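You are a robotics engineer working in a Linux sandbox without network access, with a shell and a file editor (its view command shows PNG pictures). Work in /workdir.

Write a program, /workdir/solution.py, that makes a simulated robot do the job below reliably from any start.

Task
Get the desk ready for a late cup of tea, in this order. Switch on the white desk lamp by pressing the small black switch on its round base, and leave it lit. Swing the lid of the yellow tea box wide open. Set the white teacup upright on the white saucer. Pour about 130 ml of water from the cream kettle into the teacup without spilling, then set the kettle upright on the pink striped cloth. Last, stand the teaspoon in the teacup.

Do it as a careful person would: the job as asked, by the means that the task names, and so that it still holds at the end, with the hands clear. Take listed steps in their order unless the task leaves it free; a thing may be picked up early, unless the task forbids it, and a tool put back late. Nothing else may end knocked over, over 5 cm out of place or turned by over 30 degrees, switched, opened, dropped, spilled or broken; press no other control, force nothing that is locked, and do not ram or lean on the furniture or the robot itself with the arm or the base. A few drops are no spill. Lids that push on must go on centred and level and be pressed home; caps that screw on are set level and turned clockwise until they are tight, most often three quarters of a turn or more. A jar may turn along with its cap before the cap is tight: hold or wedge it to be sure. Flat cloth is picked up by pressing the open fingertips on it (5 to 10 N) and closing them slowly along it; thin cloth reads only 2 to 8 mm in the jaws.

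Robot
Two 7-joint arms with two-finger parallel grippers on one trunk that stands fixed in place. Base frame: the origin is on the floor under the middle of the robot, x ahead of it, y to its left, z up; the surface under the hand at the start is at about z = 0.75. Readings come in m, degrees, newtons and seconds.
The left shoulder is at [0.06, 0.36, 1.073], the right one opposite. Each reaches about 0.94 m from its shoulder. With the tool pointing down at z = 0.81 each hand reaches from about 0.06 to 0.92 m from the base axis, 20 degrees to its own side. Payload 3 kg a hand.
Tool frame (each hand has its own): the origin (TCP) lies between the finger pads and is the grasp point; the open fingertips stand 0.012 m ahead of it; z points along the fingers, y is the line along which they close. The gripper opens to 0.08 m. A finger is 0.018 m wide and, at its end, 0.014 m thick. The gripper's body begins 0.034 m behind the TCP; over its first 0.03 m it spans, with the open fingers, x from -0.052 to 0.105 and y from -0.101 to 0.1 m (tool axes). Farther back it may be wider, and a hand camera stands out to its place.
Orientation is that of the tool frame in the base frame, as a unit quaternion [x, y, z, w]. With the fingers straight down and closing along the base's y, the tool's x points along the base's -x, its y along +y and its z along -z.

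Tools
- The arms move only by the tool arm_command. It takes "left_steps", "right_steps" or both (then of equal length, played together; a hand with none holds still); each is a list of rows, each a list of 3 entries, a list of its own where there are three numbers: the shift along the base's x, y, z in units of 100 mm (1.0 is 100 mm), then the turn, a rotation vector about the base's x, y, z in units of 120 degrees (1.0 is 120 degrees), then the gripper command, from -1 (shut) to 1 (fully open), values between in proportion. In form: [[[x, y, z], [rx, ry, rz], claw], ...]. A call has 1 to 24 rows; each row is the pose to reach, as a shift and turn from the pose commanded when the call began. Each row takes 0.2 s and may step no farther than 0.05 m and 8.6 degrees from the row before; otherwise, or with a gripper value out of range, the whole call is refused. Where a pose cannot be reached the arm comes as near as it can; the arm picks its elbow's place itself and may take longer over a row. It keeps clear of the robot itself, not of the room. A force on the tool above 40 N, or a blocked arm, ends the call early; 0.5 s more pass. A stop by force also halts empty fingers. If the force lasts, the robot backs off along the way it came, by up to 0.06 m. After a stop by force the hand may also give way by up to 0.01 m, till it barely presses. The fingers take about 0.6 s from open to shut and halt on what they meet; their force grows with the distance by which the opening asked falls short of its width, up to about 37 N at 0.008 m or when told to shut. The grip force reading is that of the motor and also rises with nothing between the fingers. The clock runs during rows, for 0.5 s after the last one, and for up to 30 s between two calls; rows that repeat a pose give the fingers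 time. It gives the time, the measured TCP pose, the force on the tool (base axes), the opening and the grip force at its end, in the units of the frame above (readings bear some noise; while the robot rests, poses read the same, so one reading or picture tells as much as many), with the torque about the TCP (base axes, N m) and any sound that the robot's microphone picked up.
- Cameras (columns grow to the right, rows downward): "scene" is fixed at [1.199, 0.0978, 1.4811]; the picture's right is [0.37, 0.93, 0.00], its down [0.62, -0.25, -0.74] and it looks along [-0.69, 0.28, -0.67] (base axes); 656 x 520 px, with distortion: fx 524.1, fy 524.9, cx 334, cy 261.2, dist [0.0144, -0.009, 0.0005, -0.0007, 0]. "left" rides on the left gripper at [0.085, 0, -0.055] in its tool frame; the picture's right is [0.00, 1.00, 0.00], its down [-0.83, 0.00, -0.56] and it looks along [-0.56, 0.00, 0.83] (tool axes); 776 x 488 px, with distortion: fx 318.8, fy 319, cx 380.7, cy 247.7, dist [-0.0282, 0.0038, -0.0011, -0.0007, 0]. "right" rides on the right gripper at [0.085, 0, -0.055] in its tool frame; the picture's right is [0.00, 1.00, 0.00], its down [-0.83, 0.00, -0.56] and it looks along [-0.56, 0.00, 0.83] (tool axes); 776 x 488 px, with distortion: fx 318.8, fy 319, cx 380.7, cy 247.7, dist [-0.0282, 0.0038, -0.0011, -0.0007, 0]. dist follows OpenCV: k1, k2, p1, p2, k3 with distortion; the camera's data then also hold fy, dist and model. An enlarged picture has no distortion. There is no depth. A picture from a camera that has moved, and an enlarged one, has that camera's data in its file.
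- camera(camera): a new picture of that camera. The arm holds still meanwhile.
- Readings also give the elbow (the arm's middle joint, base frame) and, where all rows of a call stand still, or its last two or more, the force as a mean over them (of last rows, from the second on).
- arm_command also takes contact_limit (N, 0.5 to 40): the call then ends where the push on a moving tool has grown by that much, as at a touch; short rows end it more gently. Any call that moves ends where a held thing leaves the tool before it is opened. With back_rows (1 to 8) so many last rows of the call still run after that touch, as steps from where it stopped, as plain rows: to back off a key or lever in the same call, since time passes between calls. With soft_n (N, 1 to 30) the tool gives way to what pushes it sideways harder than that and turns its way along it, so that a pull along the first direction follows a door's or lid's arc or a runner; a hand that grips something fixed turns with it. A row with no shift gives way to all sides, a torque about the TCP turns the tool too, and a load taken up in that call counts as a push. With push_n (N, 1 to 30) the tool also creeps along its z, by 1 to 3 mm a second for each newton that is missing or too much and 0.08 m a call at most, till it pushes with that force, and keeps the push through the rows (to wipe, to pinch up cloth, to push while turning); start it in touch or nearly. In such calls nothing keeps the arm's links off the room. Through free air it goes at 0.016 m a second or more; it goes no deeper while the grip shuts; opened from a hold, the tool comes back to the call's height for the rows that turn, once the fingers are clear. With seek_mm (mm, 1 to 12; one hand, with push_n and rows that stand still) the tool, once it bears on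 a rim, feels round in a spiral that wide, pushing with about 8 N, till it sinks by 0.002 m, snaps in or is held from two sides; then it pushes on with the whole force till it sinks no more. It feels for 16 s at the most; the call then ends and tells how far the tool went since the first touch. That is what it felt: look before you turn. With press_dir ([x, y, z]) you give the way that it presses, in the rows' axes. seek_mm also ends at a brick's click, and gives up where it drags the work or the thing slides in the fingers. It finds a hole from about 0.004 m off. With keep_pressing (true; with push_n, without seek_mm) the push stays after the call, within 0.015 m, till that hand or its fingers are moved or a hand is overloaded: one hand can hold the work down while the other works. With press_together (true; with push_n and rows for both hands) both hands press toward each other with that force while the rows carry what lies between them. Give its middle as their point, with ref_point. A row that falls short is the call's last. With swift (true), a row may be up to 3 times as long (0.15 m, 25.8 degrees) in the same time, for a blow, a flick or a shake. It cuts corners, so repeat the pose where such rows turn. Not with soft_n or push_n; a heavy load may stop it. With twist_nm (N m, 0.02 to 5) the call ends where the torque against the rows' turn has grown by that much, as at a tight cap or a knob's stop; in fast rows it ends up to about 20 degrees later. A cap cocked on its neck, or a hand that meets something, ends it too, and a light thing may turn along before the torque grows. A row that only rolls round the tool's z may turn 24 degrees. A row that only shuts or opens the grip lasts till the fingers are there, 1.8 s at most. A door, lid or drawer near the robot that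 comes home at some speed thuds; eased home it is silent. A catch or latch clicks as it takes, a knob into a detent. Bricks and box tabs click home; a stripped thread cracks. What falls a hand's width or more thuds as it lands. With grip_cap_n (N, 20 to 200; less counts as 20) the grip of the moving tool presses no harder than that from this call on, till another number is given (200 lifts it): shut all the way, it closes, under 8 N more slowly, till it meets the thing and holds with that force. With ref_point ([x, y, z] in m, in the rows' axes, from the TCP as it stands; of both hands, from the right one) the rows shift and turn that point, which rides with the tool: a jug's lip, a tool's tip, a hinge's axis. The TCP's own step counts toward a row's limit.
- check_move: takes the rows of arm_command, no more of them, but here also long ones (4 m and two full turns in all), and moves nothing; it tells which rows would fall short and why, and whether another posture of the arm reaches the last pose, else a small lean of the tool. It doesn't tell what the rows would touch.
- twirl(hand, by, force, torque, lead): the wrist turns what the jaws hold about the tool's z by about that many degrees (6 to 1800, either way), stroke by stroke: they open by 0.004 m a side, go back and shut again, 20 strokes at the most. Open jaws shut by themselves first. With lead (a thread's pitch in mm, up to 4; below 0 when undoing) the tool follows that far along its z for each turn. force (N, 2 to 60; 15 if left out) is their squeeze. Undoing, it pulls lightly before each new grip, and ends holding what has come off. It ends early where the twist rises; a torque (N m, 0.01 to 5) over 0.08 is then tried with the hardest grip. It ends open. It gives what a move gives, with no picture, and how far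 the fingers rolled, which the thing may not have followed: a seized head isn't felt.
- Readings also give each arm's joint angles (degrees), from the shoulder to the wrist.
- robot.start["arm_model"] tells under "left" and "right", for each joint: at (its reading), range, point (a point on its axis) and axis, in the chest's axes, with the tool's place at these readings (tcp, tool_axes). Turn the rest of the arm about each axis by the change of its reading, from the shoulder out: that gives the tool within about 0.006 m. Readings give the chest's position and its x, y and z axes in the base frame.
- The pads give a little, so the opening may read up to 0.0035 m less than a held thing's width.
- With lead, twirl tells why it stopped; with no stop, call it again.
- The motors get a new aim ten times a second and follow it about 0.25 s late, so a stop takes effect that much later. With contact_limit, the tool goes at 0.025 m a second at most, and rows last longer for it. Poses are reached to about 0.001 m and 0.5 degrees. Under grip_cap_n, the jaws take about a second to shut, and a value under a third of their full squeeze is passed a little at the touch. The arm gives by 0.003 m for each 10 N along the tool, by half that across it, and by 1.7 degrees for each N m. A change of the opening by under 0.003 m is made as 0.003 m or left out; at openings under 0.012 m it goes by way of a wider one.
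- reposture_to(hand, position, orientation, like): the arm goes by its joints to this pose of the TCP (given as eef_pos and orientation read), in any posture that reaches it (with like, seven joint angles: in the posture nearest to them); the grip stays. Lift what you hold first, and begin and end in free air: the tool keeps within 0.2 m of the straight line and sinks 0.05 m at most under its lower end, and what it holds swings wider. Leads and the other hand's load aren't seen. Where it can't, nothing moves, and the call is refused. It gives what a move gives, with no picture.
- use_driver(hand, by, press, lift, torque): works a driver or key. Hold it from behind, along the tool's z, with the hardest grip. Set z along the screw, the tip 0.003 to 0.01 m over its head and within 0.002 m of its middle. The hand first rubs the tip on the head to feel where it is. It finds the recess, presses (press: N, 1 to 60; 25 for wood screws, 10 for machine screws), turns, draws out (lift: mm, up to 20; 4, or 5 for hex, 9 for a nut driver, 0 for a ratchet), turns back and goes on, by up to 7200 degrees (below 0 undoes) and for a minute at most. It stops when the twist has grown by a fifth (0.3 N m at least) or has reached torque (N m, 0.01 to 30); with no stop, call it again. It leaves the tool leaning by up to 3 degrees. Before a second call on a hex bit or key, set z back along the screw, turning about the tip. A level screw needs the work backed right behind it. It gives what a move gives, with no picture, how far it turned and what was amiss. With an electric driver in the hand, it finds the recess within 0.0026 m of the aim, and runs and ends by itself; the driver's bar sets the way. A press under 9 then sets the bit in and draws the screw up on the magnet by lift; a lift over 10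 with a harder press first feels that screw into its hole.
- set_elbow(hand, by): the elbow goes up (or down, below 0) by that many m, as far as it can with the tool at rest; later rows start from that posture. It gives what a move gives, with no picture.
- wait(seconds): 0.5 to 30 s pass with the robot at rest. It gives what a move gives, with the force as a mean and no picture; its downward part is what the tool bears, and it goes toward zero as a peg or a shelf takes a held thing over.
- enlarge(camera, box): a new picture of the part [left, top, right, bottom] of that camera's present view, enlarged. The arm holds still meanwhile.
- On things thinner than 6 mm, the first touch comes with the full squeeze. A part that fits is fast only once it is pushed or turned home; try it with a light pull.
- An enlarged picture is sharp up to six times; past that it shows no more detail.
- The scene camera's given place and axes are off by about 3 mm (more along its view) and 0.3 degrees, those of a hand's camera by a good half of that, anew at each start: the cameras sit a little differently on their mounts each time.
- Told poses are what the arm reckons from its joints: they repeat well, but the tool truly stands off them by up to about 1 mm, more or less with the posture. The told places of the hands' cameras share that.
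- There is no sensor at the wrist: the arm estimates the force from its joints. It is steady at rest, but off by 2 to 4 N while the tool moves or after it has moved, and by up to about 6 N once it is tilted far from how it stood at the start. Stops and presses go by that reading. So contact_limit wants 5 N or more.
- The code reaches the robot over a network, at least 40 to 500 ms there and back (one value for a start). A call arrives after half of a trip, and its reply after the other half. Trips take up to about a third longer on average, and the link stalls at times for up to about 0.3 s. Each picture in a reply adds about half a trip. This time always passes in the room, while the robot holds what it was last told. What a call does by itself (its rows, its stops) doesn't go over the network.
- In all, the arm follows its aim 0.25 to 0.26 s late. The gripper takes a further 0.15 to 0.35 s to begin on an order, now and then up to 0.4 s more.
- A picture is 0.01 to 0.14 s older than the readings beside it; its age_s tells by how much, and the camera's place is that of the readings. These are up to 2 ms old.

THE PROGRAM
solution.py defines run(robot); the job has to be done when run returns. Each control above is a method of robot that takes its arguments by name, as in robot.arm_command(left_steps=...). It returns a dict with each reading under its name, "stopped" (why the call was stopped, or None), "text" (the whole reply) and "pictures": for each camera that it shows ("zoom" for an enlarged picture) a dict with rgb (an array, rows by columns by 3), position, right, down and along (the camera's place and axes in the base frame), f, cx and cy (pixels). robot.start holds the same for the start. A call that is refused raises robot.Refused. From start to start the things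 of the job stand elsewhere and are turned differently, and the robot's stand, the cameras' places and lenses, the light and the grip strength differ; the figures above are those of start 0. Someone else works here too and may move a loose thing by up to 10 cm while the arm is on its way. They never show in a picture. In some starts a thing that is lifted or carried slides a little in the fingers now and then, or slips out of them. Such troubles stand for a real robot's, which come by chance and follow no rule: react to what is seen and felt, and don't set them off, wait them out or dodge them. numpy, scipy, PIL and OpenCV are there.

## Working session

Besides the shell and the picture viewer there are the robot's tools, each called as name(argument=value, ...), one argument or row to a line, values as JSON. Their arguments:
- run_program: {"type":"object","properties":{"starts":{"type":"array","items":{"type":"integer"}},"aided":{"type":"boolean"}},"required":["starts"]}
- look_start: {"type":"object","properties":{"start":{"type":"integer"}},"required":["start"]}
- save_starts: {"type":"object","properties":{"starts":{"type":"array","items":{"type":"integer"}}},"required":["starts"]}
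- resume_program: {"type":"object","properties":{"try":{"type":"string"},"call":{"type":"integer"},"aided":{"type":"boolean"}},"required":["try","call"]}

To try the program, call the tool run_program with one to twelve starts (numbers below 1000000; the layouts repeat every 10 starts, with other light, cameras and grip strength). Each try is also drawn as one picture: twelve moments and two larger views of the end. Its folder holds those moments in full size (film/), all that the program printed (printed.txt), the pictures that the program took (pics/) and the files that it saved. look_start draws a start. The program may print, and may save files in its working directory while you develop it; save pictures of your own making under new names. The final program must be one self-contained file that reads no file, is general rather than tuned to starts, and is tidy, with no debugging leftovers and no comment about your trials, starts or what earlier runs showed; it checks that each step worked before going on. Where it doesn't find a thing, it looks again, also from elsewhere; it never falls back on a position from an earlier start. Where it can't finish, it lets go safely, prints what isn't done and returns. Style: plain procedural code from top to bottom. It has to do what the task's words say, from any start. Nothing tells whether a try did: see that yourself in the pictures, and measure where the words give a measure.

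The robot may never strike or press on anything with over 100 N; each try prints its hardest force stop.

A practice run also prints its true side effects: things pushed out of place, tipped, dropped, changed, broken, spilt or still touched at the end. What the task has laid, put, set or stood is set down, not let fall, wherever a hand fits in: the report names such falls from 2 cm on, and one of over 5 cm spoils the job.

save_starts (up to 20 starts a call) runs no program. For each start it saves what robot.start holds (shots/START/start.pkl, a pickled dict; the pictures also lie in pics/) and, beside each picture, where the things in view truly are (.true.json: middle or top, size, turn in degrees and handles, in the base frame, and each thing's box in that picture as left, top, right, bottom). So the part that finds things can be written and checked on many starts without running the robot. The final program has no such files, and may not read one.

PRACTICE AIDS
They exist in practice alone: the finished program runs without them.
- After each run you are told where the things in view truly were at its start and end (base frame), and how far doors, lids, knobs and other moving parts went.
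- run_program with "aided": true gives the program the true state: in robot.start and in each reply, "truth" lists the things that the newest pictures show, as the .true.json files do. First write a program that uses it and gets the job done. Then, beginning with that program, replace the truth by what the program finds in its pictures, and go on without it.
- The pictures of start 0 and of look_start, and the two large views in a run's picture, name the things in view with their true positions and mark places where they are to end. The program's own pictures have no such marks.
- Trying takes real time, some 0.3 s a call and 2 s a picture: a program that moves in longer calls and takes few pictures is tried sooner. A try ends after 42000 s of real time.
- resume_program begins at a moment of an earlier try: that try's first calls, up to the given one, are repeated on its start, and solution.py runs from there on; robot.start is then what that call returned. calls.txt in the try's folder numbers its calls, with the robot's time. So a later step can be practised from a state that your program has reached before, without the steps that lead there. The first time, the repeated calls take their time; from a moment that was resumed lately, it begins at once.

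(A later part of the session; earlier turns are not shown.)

run_program(
  starts=[30,31,32,33,34,35,36,37,38,39],
  aided=true,
)

```text
start 30: the program ran to its end; ended at 1008 s after 434 calls; force stops 0; side effects: none; picture: runs/030_start30/film.png
truly, at the start (base frame, m): desk lamp switch middle [0.749, 0.585, 0.772], slid to -0.0 (shut 0.0, open 0.002); tea box lid middle [0.544, 0.445, 0.8], turned to -0.0 degrees (shut 0.0, open 115.0); teacup middle [0.436, 0.391, 0.781], turned 140.0 degrees; saucer middle [0.608, 0.269, 0.76], turned -45.0 degrees; kettle middle [0.373, 0.168, 0.848], turned 121.0 degrees; dish cloth middle [0.643, 0.007, 0.753], its own corners [[0.535, 0.008, 0.751], [0.539, 0.002, 0.753], [0.542, 0.006, 0.754], [0.543, 0.011, 0.756]], 27% lying open; teaspoon middle [0.779, 0.176, 0.757], turned 59.0 degrees; kettle lid middle [0.387, 0.143, 0.949], turned to -0.0 degrees (shut 0.0, open 82.0); kettle switch middle [0.444, 0.238, 0.772], turned to -0.0 degrees (shut 0.0, open 14.0); tea box middle [0.544, 0.445, 0.774], turned -45.0 degrees
truly, at the end (base frame, m): desk lamp switch middle [0.749, 0.585, 0.772], slid to -0.0 (shut 0.0, open 0.002); tea box lid middle [0.581, 0.482, 0.83], turned to 106.5 degrees (shut 0.0, open 115.0); teacup middle [0.601, 0.278, 0.787], turned 138.0 degrees; saucer middle [0.608, 0.269, 0.76], turned -45.0 degrees; kettle middle [0.648, -0.031, 0.852], turned -76.0 degrees; dish cloth middle [0.644, 0.01, 0.752], its own corners [[0.536, 0.007, 0.751], [0.54, 0.002, 0.753], [0.543, 0.005, 0.754], [0.543, 0.01, 0.757]], 27% lying open; teaspoon middle [0.314, 0.193, 0.757], turned 39.0 degrees
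truly, parts that move: desk lamp switch slides from 0 (shut) to 2 (open) mm: -0 at the start, -0 to 2 on the way, -0 at the end; tea box lid turns from 0 (shut) to 115 (open) degrees: -0 at the start, -0 to 106.5 on the way, 106.5 at the end; kettle lid turns from 0 (shut) to 82 (open) degrees: -0 at the start, -0 to -0 on the way, -0 at the end; kettle switch turns from 0 (shut) to 14 (open) degrees: -0 at the start, -0 to -0 on the way, 0 at the end; scale power key slides from 0 (shut) to 2 (open) mm: -0 at the start, -0 to -0 on the way, -0 at the end; scale tare key slides from 0 (shut) to 2 (open) mm: -0 at the start, -0 to -0 on the way, -0 at the end; left desk drawer slides from 0 (shut) to 320 (open) mm: 0 at the start, 0 to 0 on the way, 0 at the end; exercise book cover turns from 180 (shut) to 0 (open) degrees: 0 at the start, 0 to 0 on the way, 0 at the end
Trouble while trying to stand the spoon in the cup: the spoon was never where it had been seen.
Trouble while trying to stand the spoon in the cup: no way to get at the spoon.
Trouble while trying to stand the spoon in the cup: the spoon was never where it had been seen.
Trouble while trying to stand the spoon in the cup: no way to get at the spoon.
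Not done: stand the spoon in the cup.

start 31: the program did not end by itself; ended at 137 s after 46 calls; force stops 0; side effects: teacup is still touched; picture: runs/030_start31/film.png
truly, at the start (base frame, m): desk lamp switch middle [0.893, -0.216, 0.772], slid to -0.0 (shut 0.0, open 0.002); tea box lid middle [0.649, -0.17, 0.8], turned to -0.0 degrees (shut 0.0, open 115.0); teacup middle [0.412, -0.163, 0.781], turned -86.0 degrees; saucer middle [0.57, -0.34, 0.76], turned -90.0 degrees; kettle middle [0.359, -0.367, 0.848], turned 177.0 degrees; dish cloth middle [0.41, -0.55, 0.753], its own corners [[0.334, -0.473, 0.751], [0.333, -0.48, 0.753], [0.337, -0.479, 0.754], [0.341, -0.476, 0.756]], 27% lying open; teaspoon middle [0.616, -0.496, 0.757], turned -8.0 degrees; kettle lid middle [0.387, -0.369, 0.949], turned to -0.0 degrees (shut 0.0, open 82.0); tea box middle [0.65, -0.17, 0.774], turned -90.0 degrees; desk lamp middle [0.89, -0.131, 0.978], turned -145.0 degrees; scale power key middle [0.588, -0.604, 0.766], slid to -0.0 (shut 0.0, open 0.002); scale tare key middle [0.573, -0.715, 0.766], slid to -0.0 (shut 0.0, open 0.002)
truly, at the end (base frame, m): desk lamp switch middle [0.893, -0.216, 0.772], slid to -0.0 (shut 0.0, open 0.002); tea box lid middle [0.698, -0.17, 0.829], turned to 112.5 degrees (shut 0.0, open 115.0); teacup middle [0.415, -0.165, 0.795], turned -82.0 degrees; saucer middle [0.57, -0.34, 0.76], turned -90.0 degrees; kettle middle [0.359, -0.367, 0.848], turned 177.0 degrees; dish cloth middle [0.41, -0.55, 0.753], its own corners [[0.334, -0.473, 0.751], [0.333, -0.48, 0.753], [0.337, -0.479, 0.754], [0.341, -0.476, 0.756]], 27% lying open; teaspoon middle [0.616, -0.496, 0.757], turned -8.0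 degrees; kettle switch middle [0.34, -0.27, 0.772], turned to -0.0 degrees (shut 0.0, open 14.0); vacuum packet of tea middle [0.658, -0.141, 0.775], turned -89.0 degrees; vacuum packet of tea middle [0.657, -0.17, 0.775], turned -90.0 degrees; tea box middle [0.657, -0.17, 0.774], turned -90.0 degrees; vacuum packet of tea middle [0.658, -0.198, 0.775], turned -89.0 degrees; kettle lid middle [0.387, -0.369, 0.949], turned to -0.0 degrees (shut 0.0, open 82.0); game console middle [0.74, -0.36, 0.767], turned -90.0 degrees
truly, parts that move: desk lamp switch slides from 0 (shut) to 2 (open) mm: -0 at the start, -0 to 2 on the way, -0 at the end; tea box lid turns from 0 (shut) to 115 (open) degrees: -0 at the start, -0 to 112.5 on the way, 112.5 at the end; kettle lid turns from 0 (shut) to 82 (open) degrees: -0 at the start, -0 to -0 on the way, -0 at the end; scale power key slides from 0 (shut) to 2 (open) mm: -0 at the start, -0 to -0 on the way, -0 at the end; scale tare key slides from 0 (shut) to 2 (open) mm: -0 at the start, -0 to -0 on the way, -0 at the end; kettle switch turns from 0 (shut) to 14 (open) degrees: -0 at the start, -0 to -0 on the way, -0 at the end

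start 32: the program ran to its end; ended at 354 s after 160 calls; force stops 0; side effects: none; picture: runs/030_start32/film.png
truly, at the start (base frame, m): desk lamp switch middle [0.893, -0.166, 0.772], slid to -0.0 (shut 0.0, open 0.002); tea box lid middle [0.649, -0.12, 0.8], turned to -0.0 degrees (shut 0.0, open 115.0); teacup middle [0.485, -0.103, 0.781], turned 21.0 degrees; saucer middle [0.57, -0.29, 0.76], turned -90.0 degrees; kettle middle [0.391, -0.29, 0.848], turned 0.0 degrees; dish cloth middle [0.41, -0.5, 0.753], its own corners [[0.334, -0.423, 0.751], [0.333, -0.43, 0.753], [0.337, -0.429, 0.754], [0.341, -0.426, 0.756]], 27% lying open; teaspoon middle [0.6, -0.44, 0.757], turned 90.0 degrees; kettle lid middle [0.363, -0.289, 0.949], turned to -0.0 degrees (shut 0.0, open 82.0); tea box middle [0.65, -0.12, 0.774], turned -90.0 degrees; kettle switch middle [0.415, -0.387, 0.772], turned to -0.0 degrees (shut 0.0, open 14.0); desk lamp middle [0.89, -0.081, 0.978], turned -145.0 degrees; scale power key middle [0.588, -0.554, 0.766], slid to -0.0 (shut 0.0, open 0.002)
truly, at the end (base frame, m): desk lamp switch middle [0.893, -0.166, 0.772], slid to -0.0 (shut 0.0, open 0.002); tea box lid middle [0.701, -0.12, 0.829], turned to 109.0 degrees (shut 0.0, open 115.0); teacup middle [0.581, -0.285, 0.787], turned 23.0 degrees; saucer middle [0.57, -0.29, 0.76], turned -90.0 degrees; kettle middle [0.4, -0.533, 0.852], turned -104.0 degrees; dish cloth middle [0.408, -0.51, 0.752], its own corners [[0.336, -0.43, 0.751], [0.335, -0.436, 0.753], [0.34, -0.436, 0.756], [0.344, -0.433, 0.759]], 27% lying open; teaspoon middle [0.568, -0.322, 0.811], turned 88.0 degrees; kettle lid middle [0.407, -0.508, 0.953], turned to -0.0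 degrees (shut 0.0, open 82.0)
truly, parts that move: desk lamp switch slides from 0 (shut) to 2 (open) mm: -0 at the start, -0 to 1.7 on the way, -0 at the end; tea box lid turns from 0 (shut) to 115 (open) degrees: -0 at the start, -0 to 109 on the way, 109 at the end; kettle lid turns from 0 (shut) to 82 (open) degrees: -0 at the start, -0 to -0 on the way, -0 at the end; kettle switch turns from 0 (shut) to 14 (open) degrees: -0 at the start, -0 to -0 on the way, 0 at the end; scale power key slides from 0 (shut) to 2 (open) mm: -0 at the start, -0 to -0 on the way, -0 at the end; scale tare key slides from 0 (shut) to 2 (open) mm: -0 at the start, -0 to -0 on the way, -0 at the end
The desk is ready; the cup holds about 130 ml.

start 33: the program ran to its end; ended at 800 s after 329 calls; force stops 0; side effects: none; picture: runs/030_start33/film.png
truly, at the start (base frame, m): desk lamp switch middle [0.943, -0.216, 0.772], slid to -0.0 (shut 0.0, open 0.002); tea box lid middle [0.699, -0.17, 0.8], turned to -0.0 degrees (shut 0.0, open 115.0); teacup middle [0.333, -0.147, 0.781], turned 69.0 degrees; saucer middle [0.62, -0.34, 0.76], turned -90.0 degrees; kettle middle [0.441, -0.34, 0.848], turned 0.0 degrees; dish cloth middle [0.46, -0.55, 0.753], its own corners [[0.384, -0.473, 0.751], [0.383, -0.48, 0.753], [0.387, -0.479, 0.754], [0.391, -0.476, 0.756]], 27% lying open; teaspoon middle [0.618, -0.494, 0.757], turned 32.0 degrees; kettle lid middle [0.413, -0.339, 0.949], turned to -0.0 degrees (shut 0.0, open 82.0); kettle switch middle [0.465, -0.437, 0.772], turned to -0.0 degrees (shut 0.0, open 14.0); scale power key middle [0.638, -0.604, 0.766], slid to -0.0 (shut 0.0, open 0.002); tea box middle [0.7, -0.17, 0.774], turned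 -90.0 degrees
truly, at the end (base frame, m): desk lamp switch middle [0.943, -0.216, 0.772], slid to -0.0 (shut 0.0, open 0.002); tea box lid middle [0.747, -0.17, 0.829], turned to 113.6 degrees (shut 0.0, open 115.0); teacup middle [0.63, -0.342, 0.787], turned 28.0 degrees; saucer middle [0.62, -0.34, 0.76], turned -90.0 degrees; kettle middle [0.426, -0.564, 0.852], turned 179.0 degrees; dish cloth middle [0.451, -0.55, 0.752], its own corners [[0.378, -0.47, 0.751], [0.376, -0.477, 0.753], [0.381, -0.476, 0.754], [0.385, -0.474, 0.757]], 26% lying open; teaspoon middle [0.61, -0.379, 0.811], turned 66.0 degrees; kettle lid middle [0.454, -0.566, 0.953], turned to -0.0 degrees (shut 0.0, open 82.0)
truly, parts that move: desk lamp switch slides from 0 (shut) to 2 (open) mm: -0 at the start, -0 to 1.4 on the way, -0 at the end; tea box lid turns from 0 (shut) to 115 (open) degrees: -0 at the start, -0 to 113.6 on the way, 113.6 at the end; kettle lid turns from 0 (shut) to 82 (open) degrees: -0 at the start, -0 to -0 on the way, -0 at the end; kettle switch turns from 0 (shut) to 14 (open) degrees: -0 at the start, -0 to -0 on the way, 0 at the end; scale power key slides from 0 (shut) to 2 (open) mm: -0 at the start, -0 to -0 on the way, -0 at the end; left desk drawer slides from 0 (shut) to 320 (open) mm: 0 at the start, 0 to 0 on the way, 0 at the end; scale tare key slides from 0 (shut) to 2 (open) mm: -0 at the start, -0 to -0 on the way, -0 at the end
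Trouble while trying to pour the water: the cup is not where it was seen.
Trouble while trying to pour the water: the cup is not where it was seen.
Trouble while trying to stand the spoon in the cup: the right hand did not get where it should (stopped in row 24 (right hand): the arm was blocked (arm near the robot's body); the commanded pose is now the measured one).
The right hand could not be taken clear: row 1 steps farther than a row can; nothing moved.
Trouble while trying to stand the spoon in the cup: no way to get at the spoon.
The desk is ready; the cup holds about 130 ml.

start 34: the program ran to its end; ended at 597 s after 226 calls; force stops 0; side effects: none; picture: runs/030_start34/film.png
truly, at the start (base frame, m): desk lamp switch middle [0.893, -0.166, 0.772], slid to -0.0 (shut 0.0, open 0.002); tea box lid middle [0.649, -0.12, 0.8], turned to -0.0 degrees (shut 0.0, open 115.0); teacup middle [0.362, -0.096, 0.781], turned -161.0 degrees; saucer middle [0.57, -0.29, 0.76], turned -90.0 degrees; kettle middle [0.345, -0.289, 0.848], turned 21.0 degrees; dish cloth middle [0.41, -0.5, 0.753], its own corners [[0.334, -0.423, 0.751], [0.333, -0.43, 0.753], [0.337, -0.429, 0.754], [0.341, -0.426, 0.756]], 27% lying open; teaspoon middle [0.615, -0.468, 0.757], turned 6.0 degrees; kettle lid middle [0.319, -0.298, 0.949], turned to -0.0 degrees (shut 0.0, open 82.0); kettle switch middle [0.402, -0.37, 0.772], turned to -0.0 degrees (shut 0.0, open 14.0); scale power key middle [0.588, -0.554, 0.766], slid to -0.0 (shut 0.0, open 0.002); scale tare key middle [0.573, -0.665, 0.766], slid to -0.0 (shut 0.0, open 0.002); desk scale middle [0.656, -0.62, 0.759], turned -98.0 degrees; tea box middle [0.65, -0.12, 0.774], turned -90.0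 degrees; game console middle [0.74, -0.31, 0.767], turned -90.0 degrees; wallet middle [0.775, -0.45, 0.759], turned -78.0 degrees
truly, at the end (base frame, m): desk lamp switch middle [0.893, -0.166, 0.772], slid to -0.0 (shut 0.0, open 0.002); tea box lid middle [0.698, -0.12, 0.829], turned to 111.0 degrees (shut 0.0, open 115.0); teacup middle [0.575, -0.299, 0.787], turned -76.0 degrees; saucer middle [0.57, -0.29, 0.76], turned -90.0 degrees; kettle middle [0.387, -0.486, 0.852], turned 147.0 degrees; dish cloth middle [0.409, -0.5, 0.752], its own corners [[0.333, -0.423, 0.751], [0.332, -0.43, 0.753], [0.336, -0.429, 0.755], [0.34, -0.426, 0.757]], 27% lying open; teaspoon middle [0.542, -0.278, 0.811], turned -21.0 degrees; kettle lid middle [0.41, -0.503, 0.953], turned to -0.0 degrees (shut 0.0, open 82.0)
truly, parts that move: desk lamp switch slides from 0 (shut) to 2 (open) mm: -0 at the start, -0 to 1.8 on the way, -0 at the end; tea box lid turns from 0 (shut) to 115 (open) degrees: -0 at the start, -0 to 111 on the way, 111 at the end; kettle lid turns from 0 (shut) to 82 (open) degrees: -0 at the start, -0 to -0 on the way, -0 at the end; kettle switch turns from 0 (shut) to 14 (open) degrees: -0 at the start, -0 to -0 on the way, 0 at the end; scale power key slides from 0 (shut) to 2 (open) mm: -0 at the start, -0 to -0 on the way, -0 at the end; scale tare key slides from 0 (shut) to 2 (open) mm: -0 at the start, -0 to -0 on the way, -0 at the end
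Trouble while trying to pour the water: the cup is not where it was seen.
Trouble while trying to stand the spoon in the cup: the fingers missed the spoon.
The desk is ready; the cup holds about 130 ml.

start 35: the program ran to its end; ended at 398 s after 185 calls; force stops 0; side effects: none; picture: runs/030_start35/film.png
truly, at the start (base frame, m): desk lamp switch middle [0.749, 0.585, 0.772], slid to -0.0 (shut 0.0, open 0.002); tea box lid middle [0.544, 0.445, 0.8], turned to -0.0 degrees (shut 0.0, open 115.0); teacup middle [0.319, 0.197, 0.781], turned -134.0 degrees; saucer middle [0.608, 0.269, 0.76], turned -45.0 degrees; kettle middle [0.482, 0.142, 0.848], turned 45.0 degrees; dish cloth middle [0.643, 0.007, 0.753], its own corners [[0.535, 0.008, 0.751], [0.539, 0.002, 0.753], [0.542, 0.006, 0.754], [0.543, 0.011, 0.756]], 27% lying open; teaspoon middle [0.768, 0.191, 0.757], turned 35.0 degrees; kettle lid middle [0.462, 0.123, 0.949], turned to -0.0 degrees (shut 0.0, open 82.0); kettle switch middle [0.567, 0.091, 0.772], turned to -0.0 degrees (shut 0.0, open 14.0); tea box middle [0.544, 0.445, 0.774], turned -45.0 degrees; desk lamp middle [0.687, 0.643, 0.978], turned -100.0 degrees; scale power key middle [0.808, 0.095, 0.766], slid to -0.0 (shut 0.0, open 0.002)
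truly, at the end (base frame, m): desk lamp switch middle [0.749, 0.585, 0.772], slid to -0.0 (shut 0.0, open 0.002); tea box lid middle [0.578, 0.479, 0.829], turned to 112.7 degrees (shut 0.0, open 115.0); teacup middle [0.612, 0.259, 0.787], turned -63.0 degrees; saucer middle [0.608, 0.269, 0.76], turned -45.0 degrees; kettle middle [0.622, 0.011, 0.852], turned 160.0 degrees; dish cloth middle [0.641, 0.008, 0.752], its own corners [[0.533, 0.007, 0.751], [0.537, 0.002, 0.753], [0.54, 0.006, 0.755], [0.54, 0.01, 0.757]], 26% lying open; teaspoon middle [0.577, 0.251, 0.812], turned 36.0 degrees
truly, parts that move: desk lamp switch slides from 0 (shut) to 2 (open) mm: -0 at the start, -0 to 2 on the way, -0 at the end; tea box lid turns from 0 (shut) to 115 (open) degrees: -0 at the start, -0 to 112.7 on the way, 112.7 at the end; kettle lid turns from 0 (shut) to 82 (open) degrees: -0 at the start, -0 to -0 on the way, -0 at the end; kettle switch turns from 0 (shut) to 14 (open) degrees: -0 at the start, -0 to -0 on the way, 0 at the end; scale power key slides from 0 (shut) to 2 (open) mm: -0 at the start, -0 to -0 on the way, -0 at the end; scale tare key slides from 0 (shut) to 2 (open) mm: -0 at the start, -0 to -0 on the way, -0 at the end; left desk drawer slides from 0 (shut) to 320 (open) mm: 0 at the start, 0 to 0 on the way, 0 at the end
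The desk is ready; the cup holds about 130 ml.

start 36: the program did not end by itself; ended at 23 s after 6 calls; force stops 0; side effects: none; picture: runs/030_start36/film.png
truly, at the start (base frame, m): desk lamp switch middle [0.893, -0.166, 0.772], slid to -0.0 (shut 0.0, open 0.002); tea box lid middle [0.649, -0.12, 0.8], turned to -0.0 degrees (shut 0.0, open 115.0); teacup middle [0.452, -0.094, 0.781], turned -145.0 degrees; saucer middle [0.57, -0.29, 0.76], turned -90.0 degrees; kettle middle [0.391, -0.29, 0.848], turned 0.0 degrees; dish cloth middle [0.41, -0.5, 0.753], its own corners [[0.334, -0.423, 0.751], [0.333, -0.43, 0.753], [0.337, -0.429, 0.754], [0.341, -0.426, 0.756]], 27% lying open; teaspoon middle [0.615, -0.45, 0.757], turned -21.0 degrees; kettle lid middle [0.363, -0.289, 0.949], turned to -0.0 degrees (shut 0.0, open 82.0); kettle switch middle [0.415, -0.387, 0.772], turned to -0.0 degrees (shut 0.0, open 14.0); scale power key middle [0.588, -0.554, 0.766], slid to -0.0 (shut 0.0, open 0.002); scale tare key middle [0.573, -0.665, 0.766], slid to -0.0 (shut 0.0, open 0.002); desk scale middle [0.656, -0.62, 0.759], turned -98.0 degrees; game console middle [0.74, -0.31, 0.767], turned -90.0 degrees; tea box middle [0.65, -0.12, 0.774], turned -90.0 degrees
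truly, at the end (base frame, m): desk lamp switch middle [0.893, -0.166, 0.772], slid to -0.0 (shut 0.0, open 0.002); tea box lid middle [0.649, -0.12, 0.8], turned to -0.0 degrees (shut 0.0, open 115.0); teacup middle [0.452, -0.094, 0.781], turned -145.0 degrees; saucer middle [0.57, -0.29, 0.76], turned -90.0 degrees; kettle middle [0.391, -0.29, 0.848], turned 0.0 degrees; dish cloth middle [0.41, -0.5, 0.753], its own corners [[0.334, -0.423, 0.751], [0.333, -0.43, 0.753], [0.337, -0.429, 0.754], [0.341, -0.426, 0.756]], 27% lying open; teaspoon middle [0.615, -0.45, 0.757], turned -21.0 degrees
truly, parts that move: desk lamp switch slides from 0 (shut) to 2 (open) mm: -0 at the start, -0 to -0 on the way, -0 at the end; tea box lid turns from 0 (shut) to 115 (open) degrees: -0 at the start, -0 to -0 on the way, -0 at the end; kettle lid turns from 0 (shut) to 82 (open) degrees: -0 at the start, -0 to -0 on the way, -0 at the end; kettle switch turns from 0 (shut) to 14 (open) degrees: -0 at the start, -0 to -0 on the way, -0 at the end; scale power key slides from 0 (shut) to 2 (open) mm: -0 at the start, -0 to -0 on the way, -0 at the end; scale tare key slides from 0 (shut) to 2 (open) mm: -0 at the start, -0 to -0 on the way, -0 at the end

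start 37: the program ran to its end; ended at 443 s after 183 calls; force stops 0; side effects: none; picture: runs/030_start37/film.png
truly, at the start (base frame, m): desk lamp switch middle [0.893, -0.166, 0.772], slid to -0.0 (shut 0.0, open 0.002); tea box lid middle [0.649, -0.12, 0.8], turned to -0.0 degrees (shut 0.0, open 115.0); teacup middle [0.382, -0.112, 0.781], turned -133.0 degrees; saucer middle [0.593, -0.262, 0.76], turned -180.0 degrees; kettle middle [0.323, -0.332, 0.848], turned 179.0 degrees; dish cloth middle [0.41, -0.5, 0.753], its own corners [[0.334, -0.423, 0.751], [0.333, -0.43, 0.753], [0.337, -0.429, 0.754], [0.341, -0.426, 0.756]], 27% lying open; teaspoon middle [0.568, -0.475, 0.757], turned 168.0 degrees; kettle lid middle [0.351, -0.332, 0.949], turned to -0.0 degrees (shut 0.0, open 82.0); scale power key middle [0.588, -0.554, 0.766], slid to -0.0 (shut 0.0, open 0.002); kettle switch middle [0.3, -0.235, 0.772], turned to -0.0 degrees (shut 0.0, open 14.0); tea box middle [0.65, -0.12, 0.774], turned -90.0 degrees; game console middle [0.74, -0.31, 0.767], turned -90.0 degrees; scale tare key middle [0.573, -0.665, 0.766], slid to -0.0 (shut 0.0, open 0.002); desk scale middle [0.656, -0.62, 0.759], turned -98.0 degrees; wallet middle [0.775, -0.45, 0.759], turned -78.0 degrees; desk lamp middle [0.89, -0.081, 0.978], turned -145.0 degrees
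truly, at the end (base frame, m): desk lamp switch middle [0.893, -0.166, 0.772], slid to -0.0 (shut 0.0, open 0.002); tea box lid middle [0.697, -0.12, 0.829], turned to 111.3 degrees (shut 0.0, open 115.0); teacup middle [0.599, -0.277, 0.787], turned -92.0 degrees; saucer middle [0.593, -0.262, 0.76], turned -180.0 degrees; kettle middle [0.39, -0.483, 0.852], turned 144.0 degrees; dish cloth middle [0.409, -0.5, 0.752], its own corners [[0.332, -0.425, 0.751], [0.331, -0.431, 0.753], [0.335, -0.431, 0.755], [0.339, -0.428, 0.757]], 27% lying open; teaspoon middle [0.626, -0.284, 0.812], turned 146.0 degrees; kettle lid middle [0.412, -0.501, 0.953], turned to -0.0 degrees (shut 0.0, open 82.0)
truly, parts that move: desk lamp switch slides from 0 (shut) to 2 (open) mm: -0 at the start, -0 to 2 on the way, -0 at the end; tea box lid turns from 0 (shut) to 115 (open) degrees: -0 at the start, -0 to 111.3 on the way, 111.3 at the end; kettle lid turns from 0 (shut) to 82 (open) degrees: -0 at the start, -0 to -0 on the way, -0 at the end; scale power key slides from 0 (shut) to 2 (open) mm: -0 at the start, -0 to -0 on the way, -0 at the end; kettle switch turns from 0 (shut) to 14 (open) degrees: -0 at the start, -0 to -0 on the way, 0 at the end; scale tare key slides from 0 (shut) to 2 (open) mm: -0 at the start, -0 to -0 on the way, -0 at the end
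The desk is ready; the cup holds about 130 ml.

start 38: the program ran to its end; ended at 365 s after 164 calls; force stops 0; side effects: none; picture: runs/030_start38/film.png
truly, at the start (base frame, m): desk lamp switch middle [0.893, -0.116, 0.772], slid to -0.0 (shut 0.0, open 0.002); tea box lid middle [0.649, -0.07, 0.8], turned to -0.0 degrees (shut 0.0, open 115.0); teacup middle [0.516, -0.038, 0.781], turned 2.0 degrees; saucer middle [0.57, -0.24, 0.76], turned -90.0 degrees; kettle middle [0.338, -0.106, 0.848], turned 80.0 degrees; dish cloth middle [0.41, -0.45, 0.753], its own corners [[0.334, -0.373, 0.751], [0.333, -0.38, 0.753], [0.337, -0.379, 0.754], [0.341, -0.376, 0.756]], 27% lying open; teaspoon middle [0.604, -0.439, 0.757], turned 170.0 degrees; kettle lid middle [0.333, -0.134, 0.949], turned to -0.0 degrees (shut 0.0, open 82.0); kettle switch middle [0.438, -0.099, 0.772], turned to -0.0 degrees (shut 0.0, open 14.0); scale power key middle [0.588, -0.504, 0.766], slid to -0.0 (shut 0.0, open 0.002); tea box middle [0.65, -0.07, 0.774], turned -90.0 degrees; game console middle [0.74, -0.26, 0.767], turned -90.0 degrees
truly, at the end (base frame, m): desk lamp switch middle [0.893, -0.116, 0.772], slid to -0.0 (shut 0.0, open 0.002); tea box lid middle [0.701, -0.07, 0.83], turned to 106.9 degrees (shut 0.0, open 115.0); teacup middle [0.581, -0.237, 0.787], turned 4.0 degrees; saucer middle [0.57, -0.24, 0.76], turned -90.0 degrees; kettle middle [0.385, -0.433, 0.852], turned 142.0 degrees; dish cloth middle [0.409, -0.449, 0.752], its own corners [[0.333, -0.373, 0.751], [0.332, -0.379, 0.753], [0.336, -0.379, 0.756], [0.34, -0.376, 0.758]], 27% lying open; teaspoon middle [0.603, -0.243, 0.812], turned 167.0 degrees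; kettle lid middle [0.406, -0.45, 0.953], turned to -0.0 degrees (shut 0.0, open 82.0)
truly, parts that move: desk lamp switch slides from 0 (shut) to 2 (open) mm: -0 at the start, -0 to 2 on the way, -0 at the end; tea box lid turns from 0 (shut) to 115 (open) degrees: -0 at the start, -0 to 106.9 on the way, 106.9 at the end; kettle lid turns from 0 (shut) to 82 (open) degrees: -0 at the start, -0 to -0 on the way, -0 at the end; kettle switch turns from 0 (shut) to 14 (open) degrees: -0 at the start, -0 to -0 on the way, 0 at the end; scale power key slides from 0 (shut) to 2 (open) mm: -0 at the start, -0 to -0 on the way, -0 at the end; scale tare key slides from 0 (shut) to 2 (open) mm: -0 at the start, -0 to -0 on the way, -0 at the end
The desk is ready; the cup holds about 130 ml.

start 39: the program ran to its end; ended at 458 s after 194 calls; force stops 0; side effects: none; picture: runs/030_start39/film.png
truly, at the start (base frame, m): desk lamp switch middle [0.893, -0.166, 0.772], slid to -0.0 (shut 0.0, open 0.002); tea box lid middle [0.649, -0.12, 0.8], turned to -0.0 degrees (shut 0.0, open 115.0); teacup middle [0.39, -0.129, 0.781], turned -96.0 degrees; saucer middle [0.57, -0.29, 0.76], turned -90.0 degrees; kettle middle [0.391, -0.29, 0.848], turned 0.0 degrees; dish cloth middle [0.41, -0.5, 0.753], its own corners [[0.334, -0.423, 0.751], [0.333, -0.43, 0.753], [0.337, -0.429, 0.754], [0.341, -0.426, 0.756]], 27% lying open; teaspoon middle [0.59, -0.411, 0.757], turned -5.0 degrees; kettle lid middle [0.363, -0.289, 0.949], turned to -0.0 degrees (shut 0.0, open 82.0); kettle switch middle [0.415, -0.387, 0.772], turned to -0.0 degrees (shut 0.0, open 14.0); tea box middle [0.65, -0.12, 0.774], turned -90.0 degrees; scale power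 key middle [0.588, -0.554, 0.766], slid to -0.0 (shut 0.0, open 0.002); desk lamp middle [0.89, -0.081, 0.978], turned -145.0 degrees
truly, at the end (base frame, m): desk lamp switch middle [0.893, -0.166, 0.772], slid to -0.0 (shut 0.0, open 0.002); tea box lid middle [0.697, -0.12, 0.829], turned to 111.7 degrees (shut 0.0, open 115.0); teacup middle [0.557, -0.292, 0.787], turned 176.0 degrees; saucer middle [0.57, -0.29, 0.76], turned -90.0 degrees; kettle middle [0.382, -0.48, 0.852], turned 142.0 degrees; dish cloth middle [0.408, -0.499, 0.752], its own corners [[0.332, -0.423, 0.751], [0.331, -0.429, 0.753], [0.335, -0.429, 0.756], [0.339, -0.426, 0.759]], 26% lying open; teaspoon middle [0.561, -0.324, 0.811], turned 79.0 degrees; kettle lid middle [0.403, -0.498, 0.953], turned to -0.0 degrees (shut 0.0, open 82.0)
truly, parts that move: desk lamp switch slides from 0 (shut) to 2 (open) mm: -0 at the start, -0 to 2 on the way, -0 at the end; tea box lid turns from 0 (shut) to 115 (open) degrees: -0 at the start, -0 to 111.7 on the way, 111.7 at the end; kettle lid turns from 0 (shut) to 82 (open) degrees: -0 at the start, -0 to -0 on the way, -0 at the end; kettle switch turns from 0 (shut) to 14 (open) degrees: -0 at the start, -0 to -0 on the way, 0 at the end; scale power key slides from 0 (shut) to 2 (open) mm: -0 at the start, -0 to -0 on the way, -0 at the end; scale tare key slides from 0 (shut) to 2 (open) mm: -0 at the start, -0 to -0 on the way, -0 at the end
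The desk is ready; the cup holds about 130 ml.
```

```bash
cd /workdir; for s in 31 36; do echo "== $s"; ls runs/030_start$s; cat runs/030_start$s/printed.txt | tail -20; cat runs/030_start$s/log.txt; tail -5 runs/030_start$s/calls.txt | cut -c1-250; done
```

```text
== 31
calls.txt
dump.pkl
film
film.png
log.txt
pics
printed.txt
solution.py
[20/132] SWITCH ON THE LAMP
[20/160]   plan get at the lamp right ease 0.83 cost 0.44
[51/188]   close lamp  [1 0 0] m 1.36 s 0.97
[58/195]       switch_on_lamp ['heard: click', 'stopped in row 13 (right hand): the force on t'] F [ 1.2 -1.3  3.1] off [ 0.  1. 20.]
[66/211] OPEN THE TEA BOX
[66/213]   plan get at the box left ease 1.00 cost 0.17
[78/226]   close box  [ 0 -1  0] m 1.74 s 1.00
[98/254]   lid 108 112.5
[104/271] SET THE CUP ON THE SAUCER
[104/304]   plan get at the cup right ease 1.00 cost 0.28
[124/327]   close cup  [ 1 -2 -3] m 1.20 s 1.00
[127/334]   close cup  [ 2 -3 -3] m 0.91 s 0.87
[133/341]   grasped cup w 0.0038
[134/346]   load cup SLIPPED [ 1 -1  2  1] w 0.0038
42 134.4 s arm_command
43 134.5 s camera
44 135.6 s camera
45 136.1 s camera
46 136.6 s camera
== 36
calls.txt
dump.pkl
film
film.png
pics
printed.txt
solution.py
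2 19.7 s reposture_to
3 22.2 s reposture_to
4 22.3 s camera
5 22.8 s camera
6 23.2 s cameracat: runs/030_start36/log.txt: No such file or directory
```

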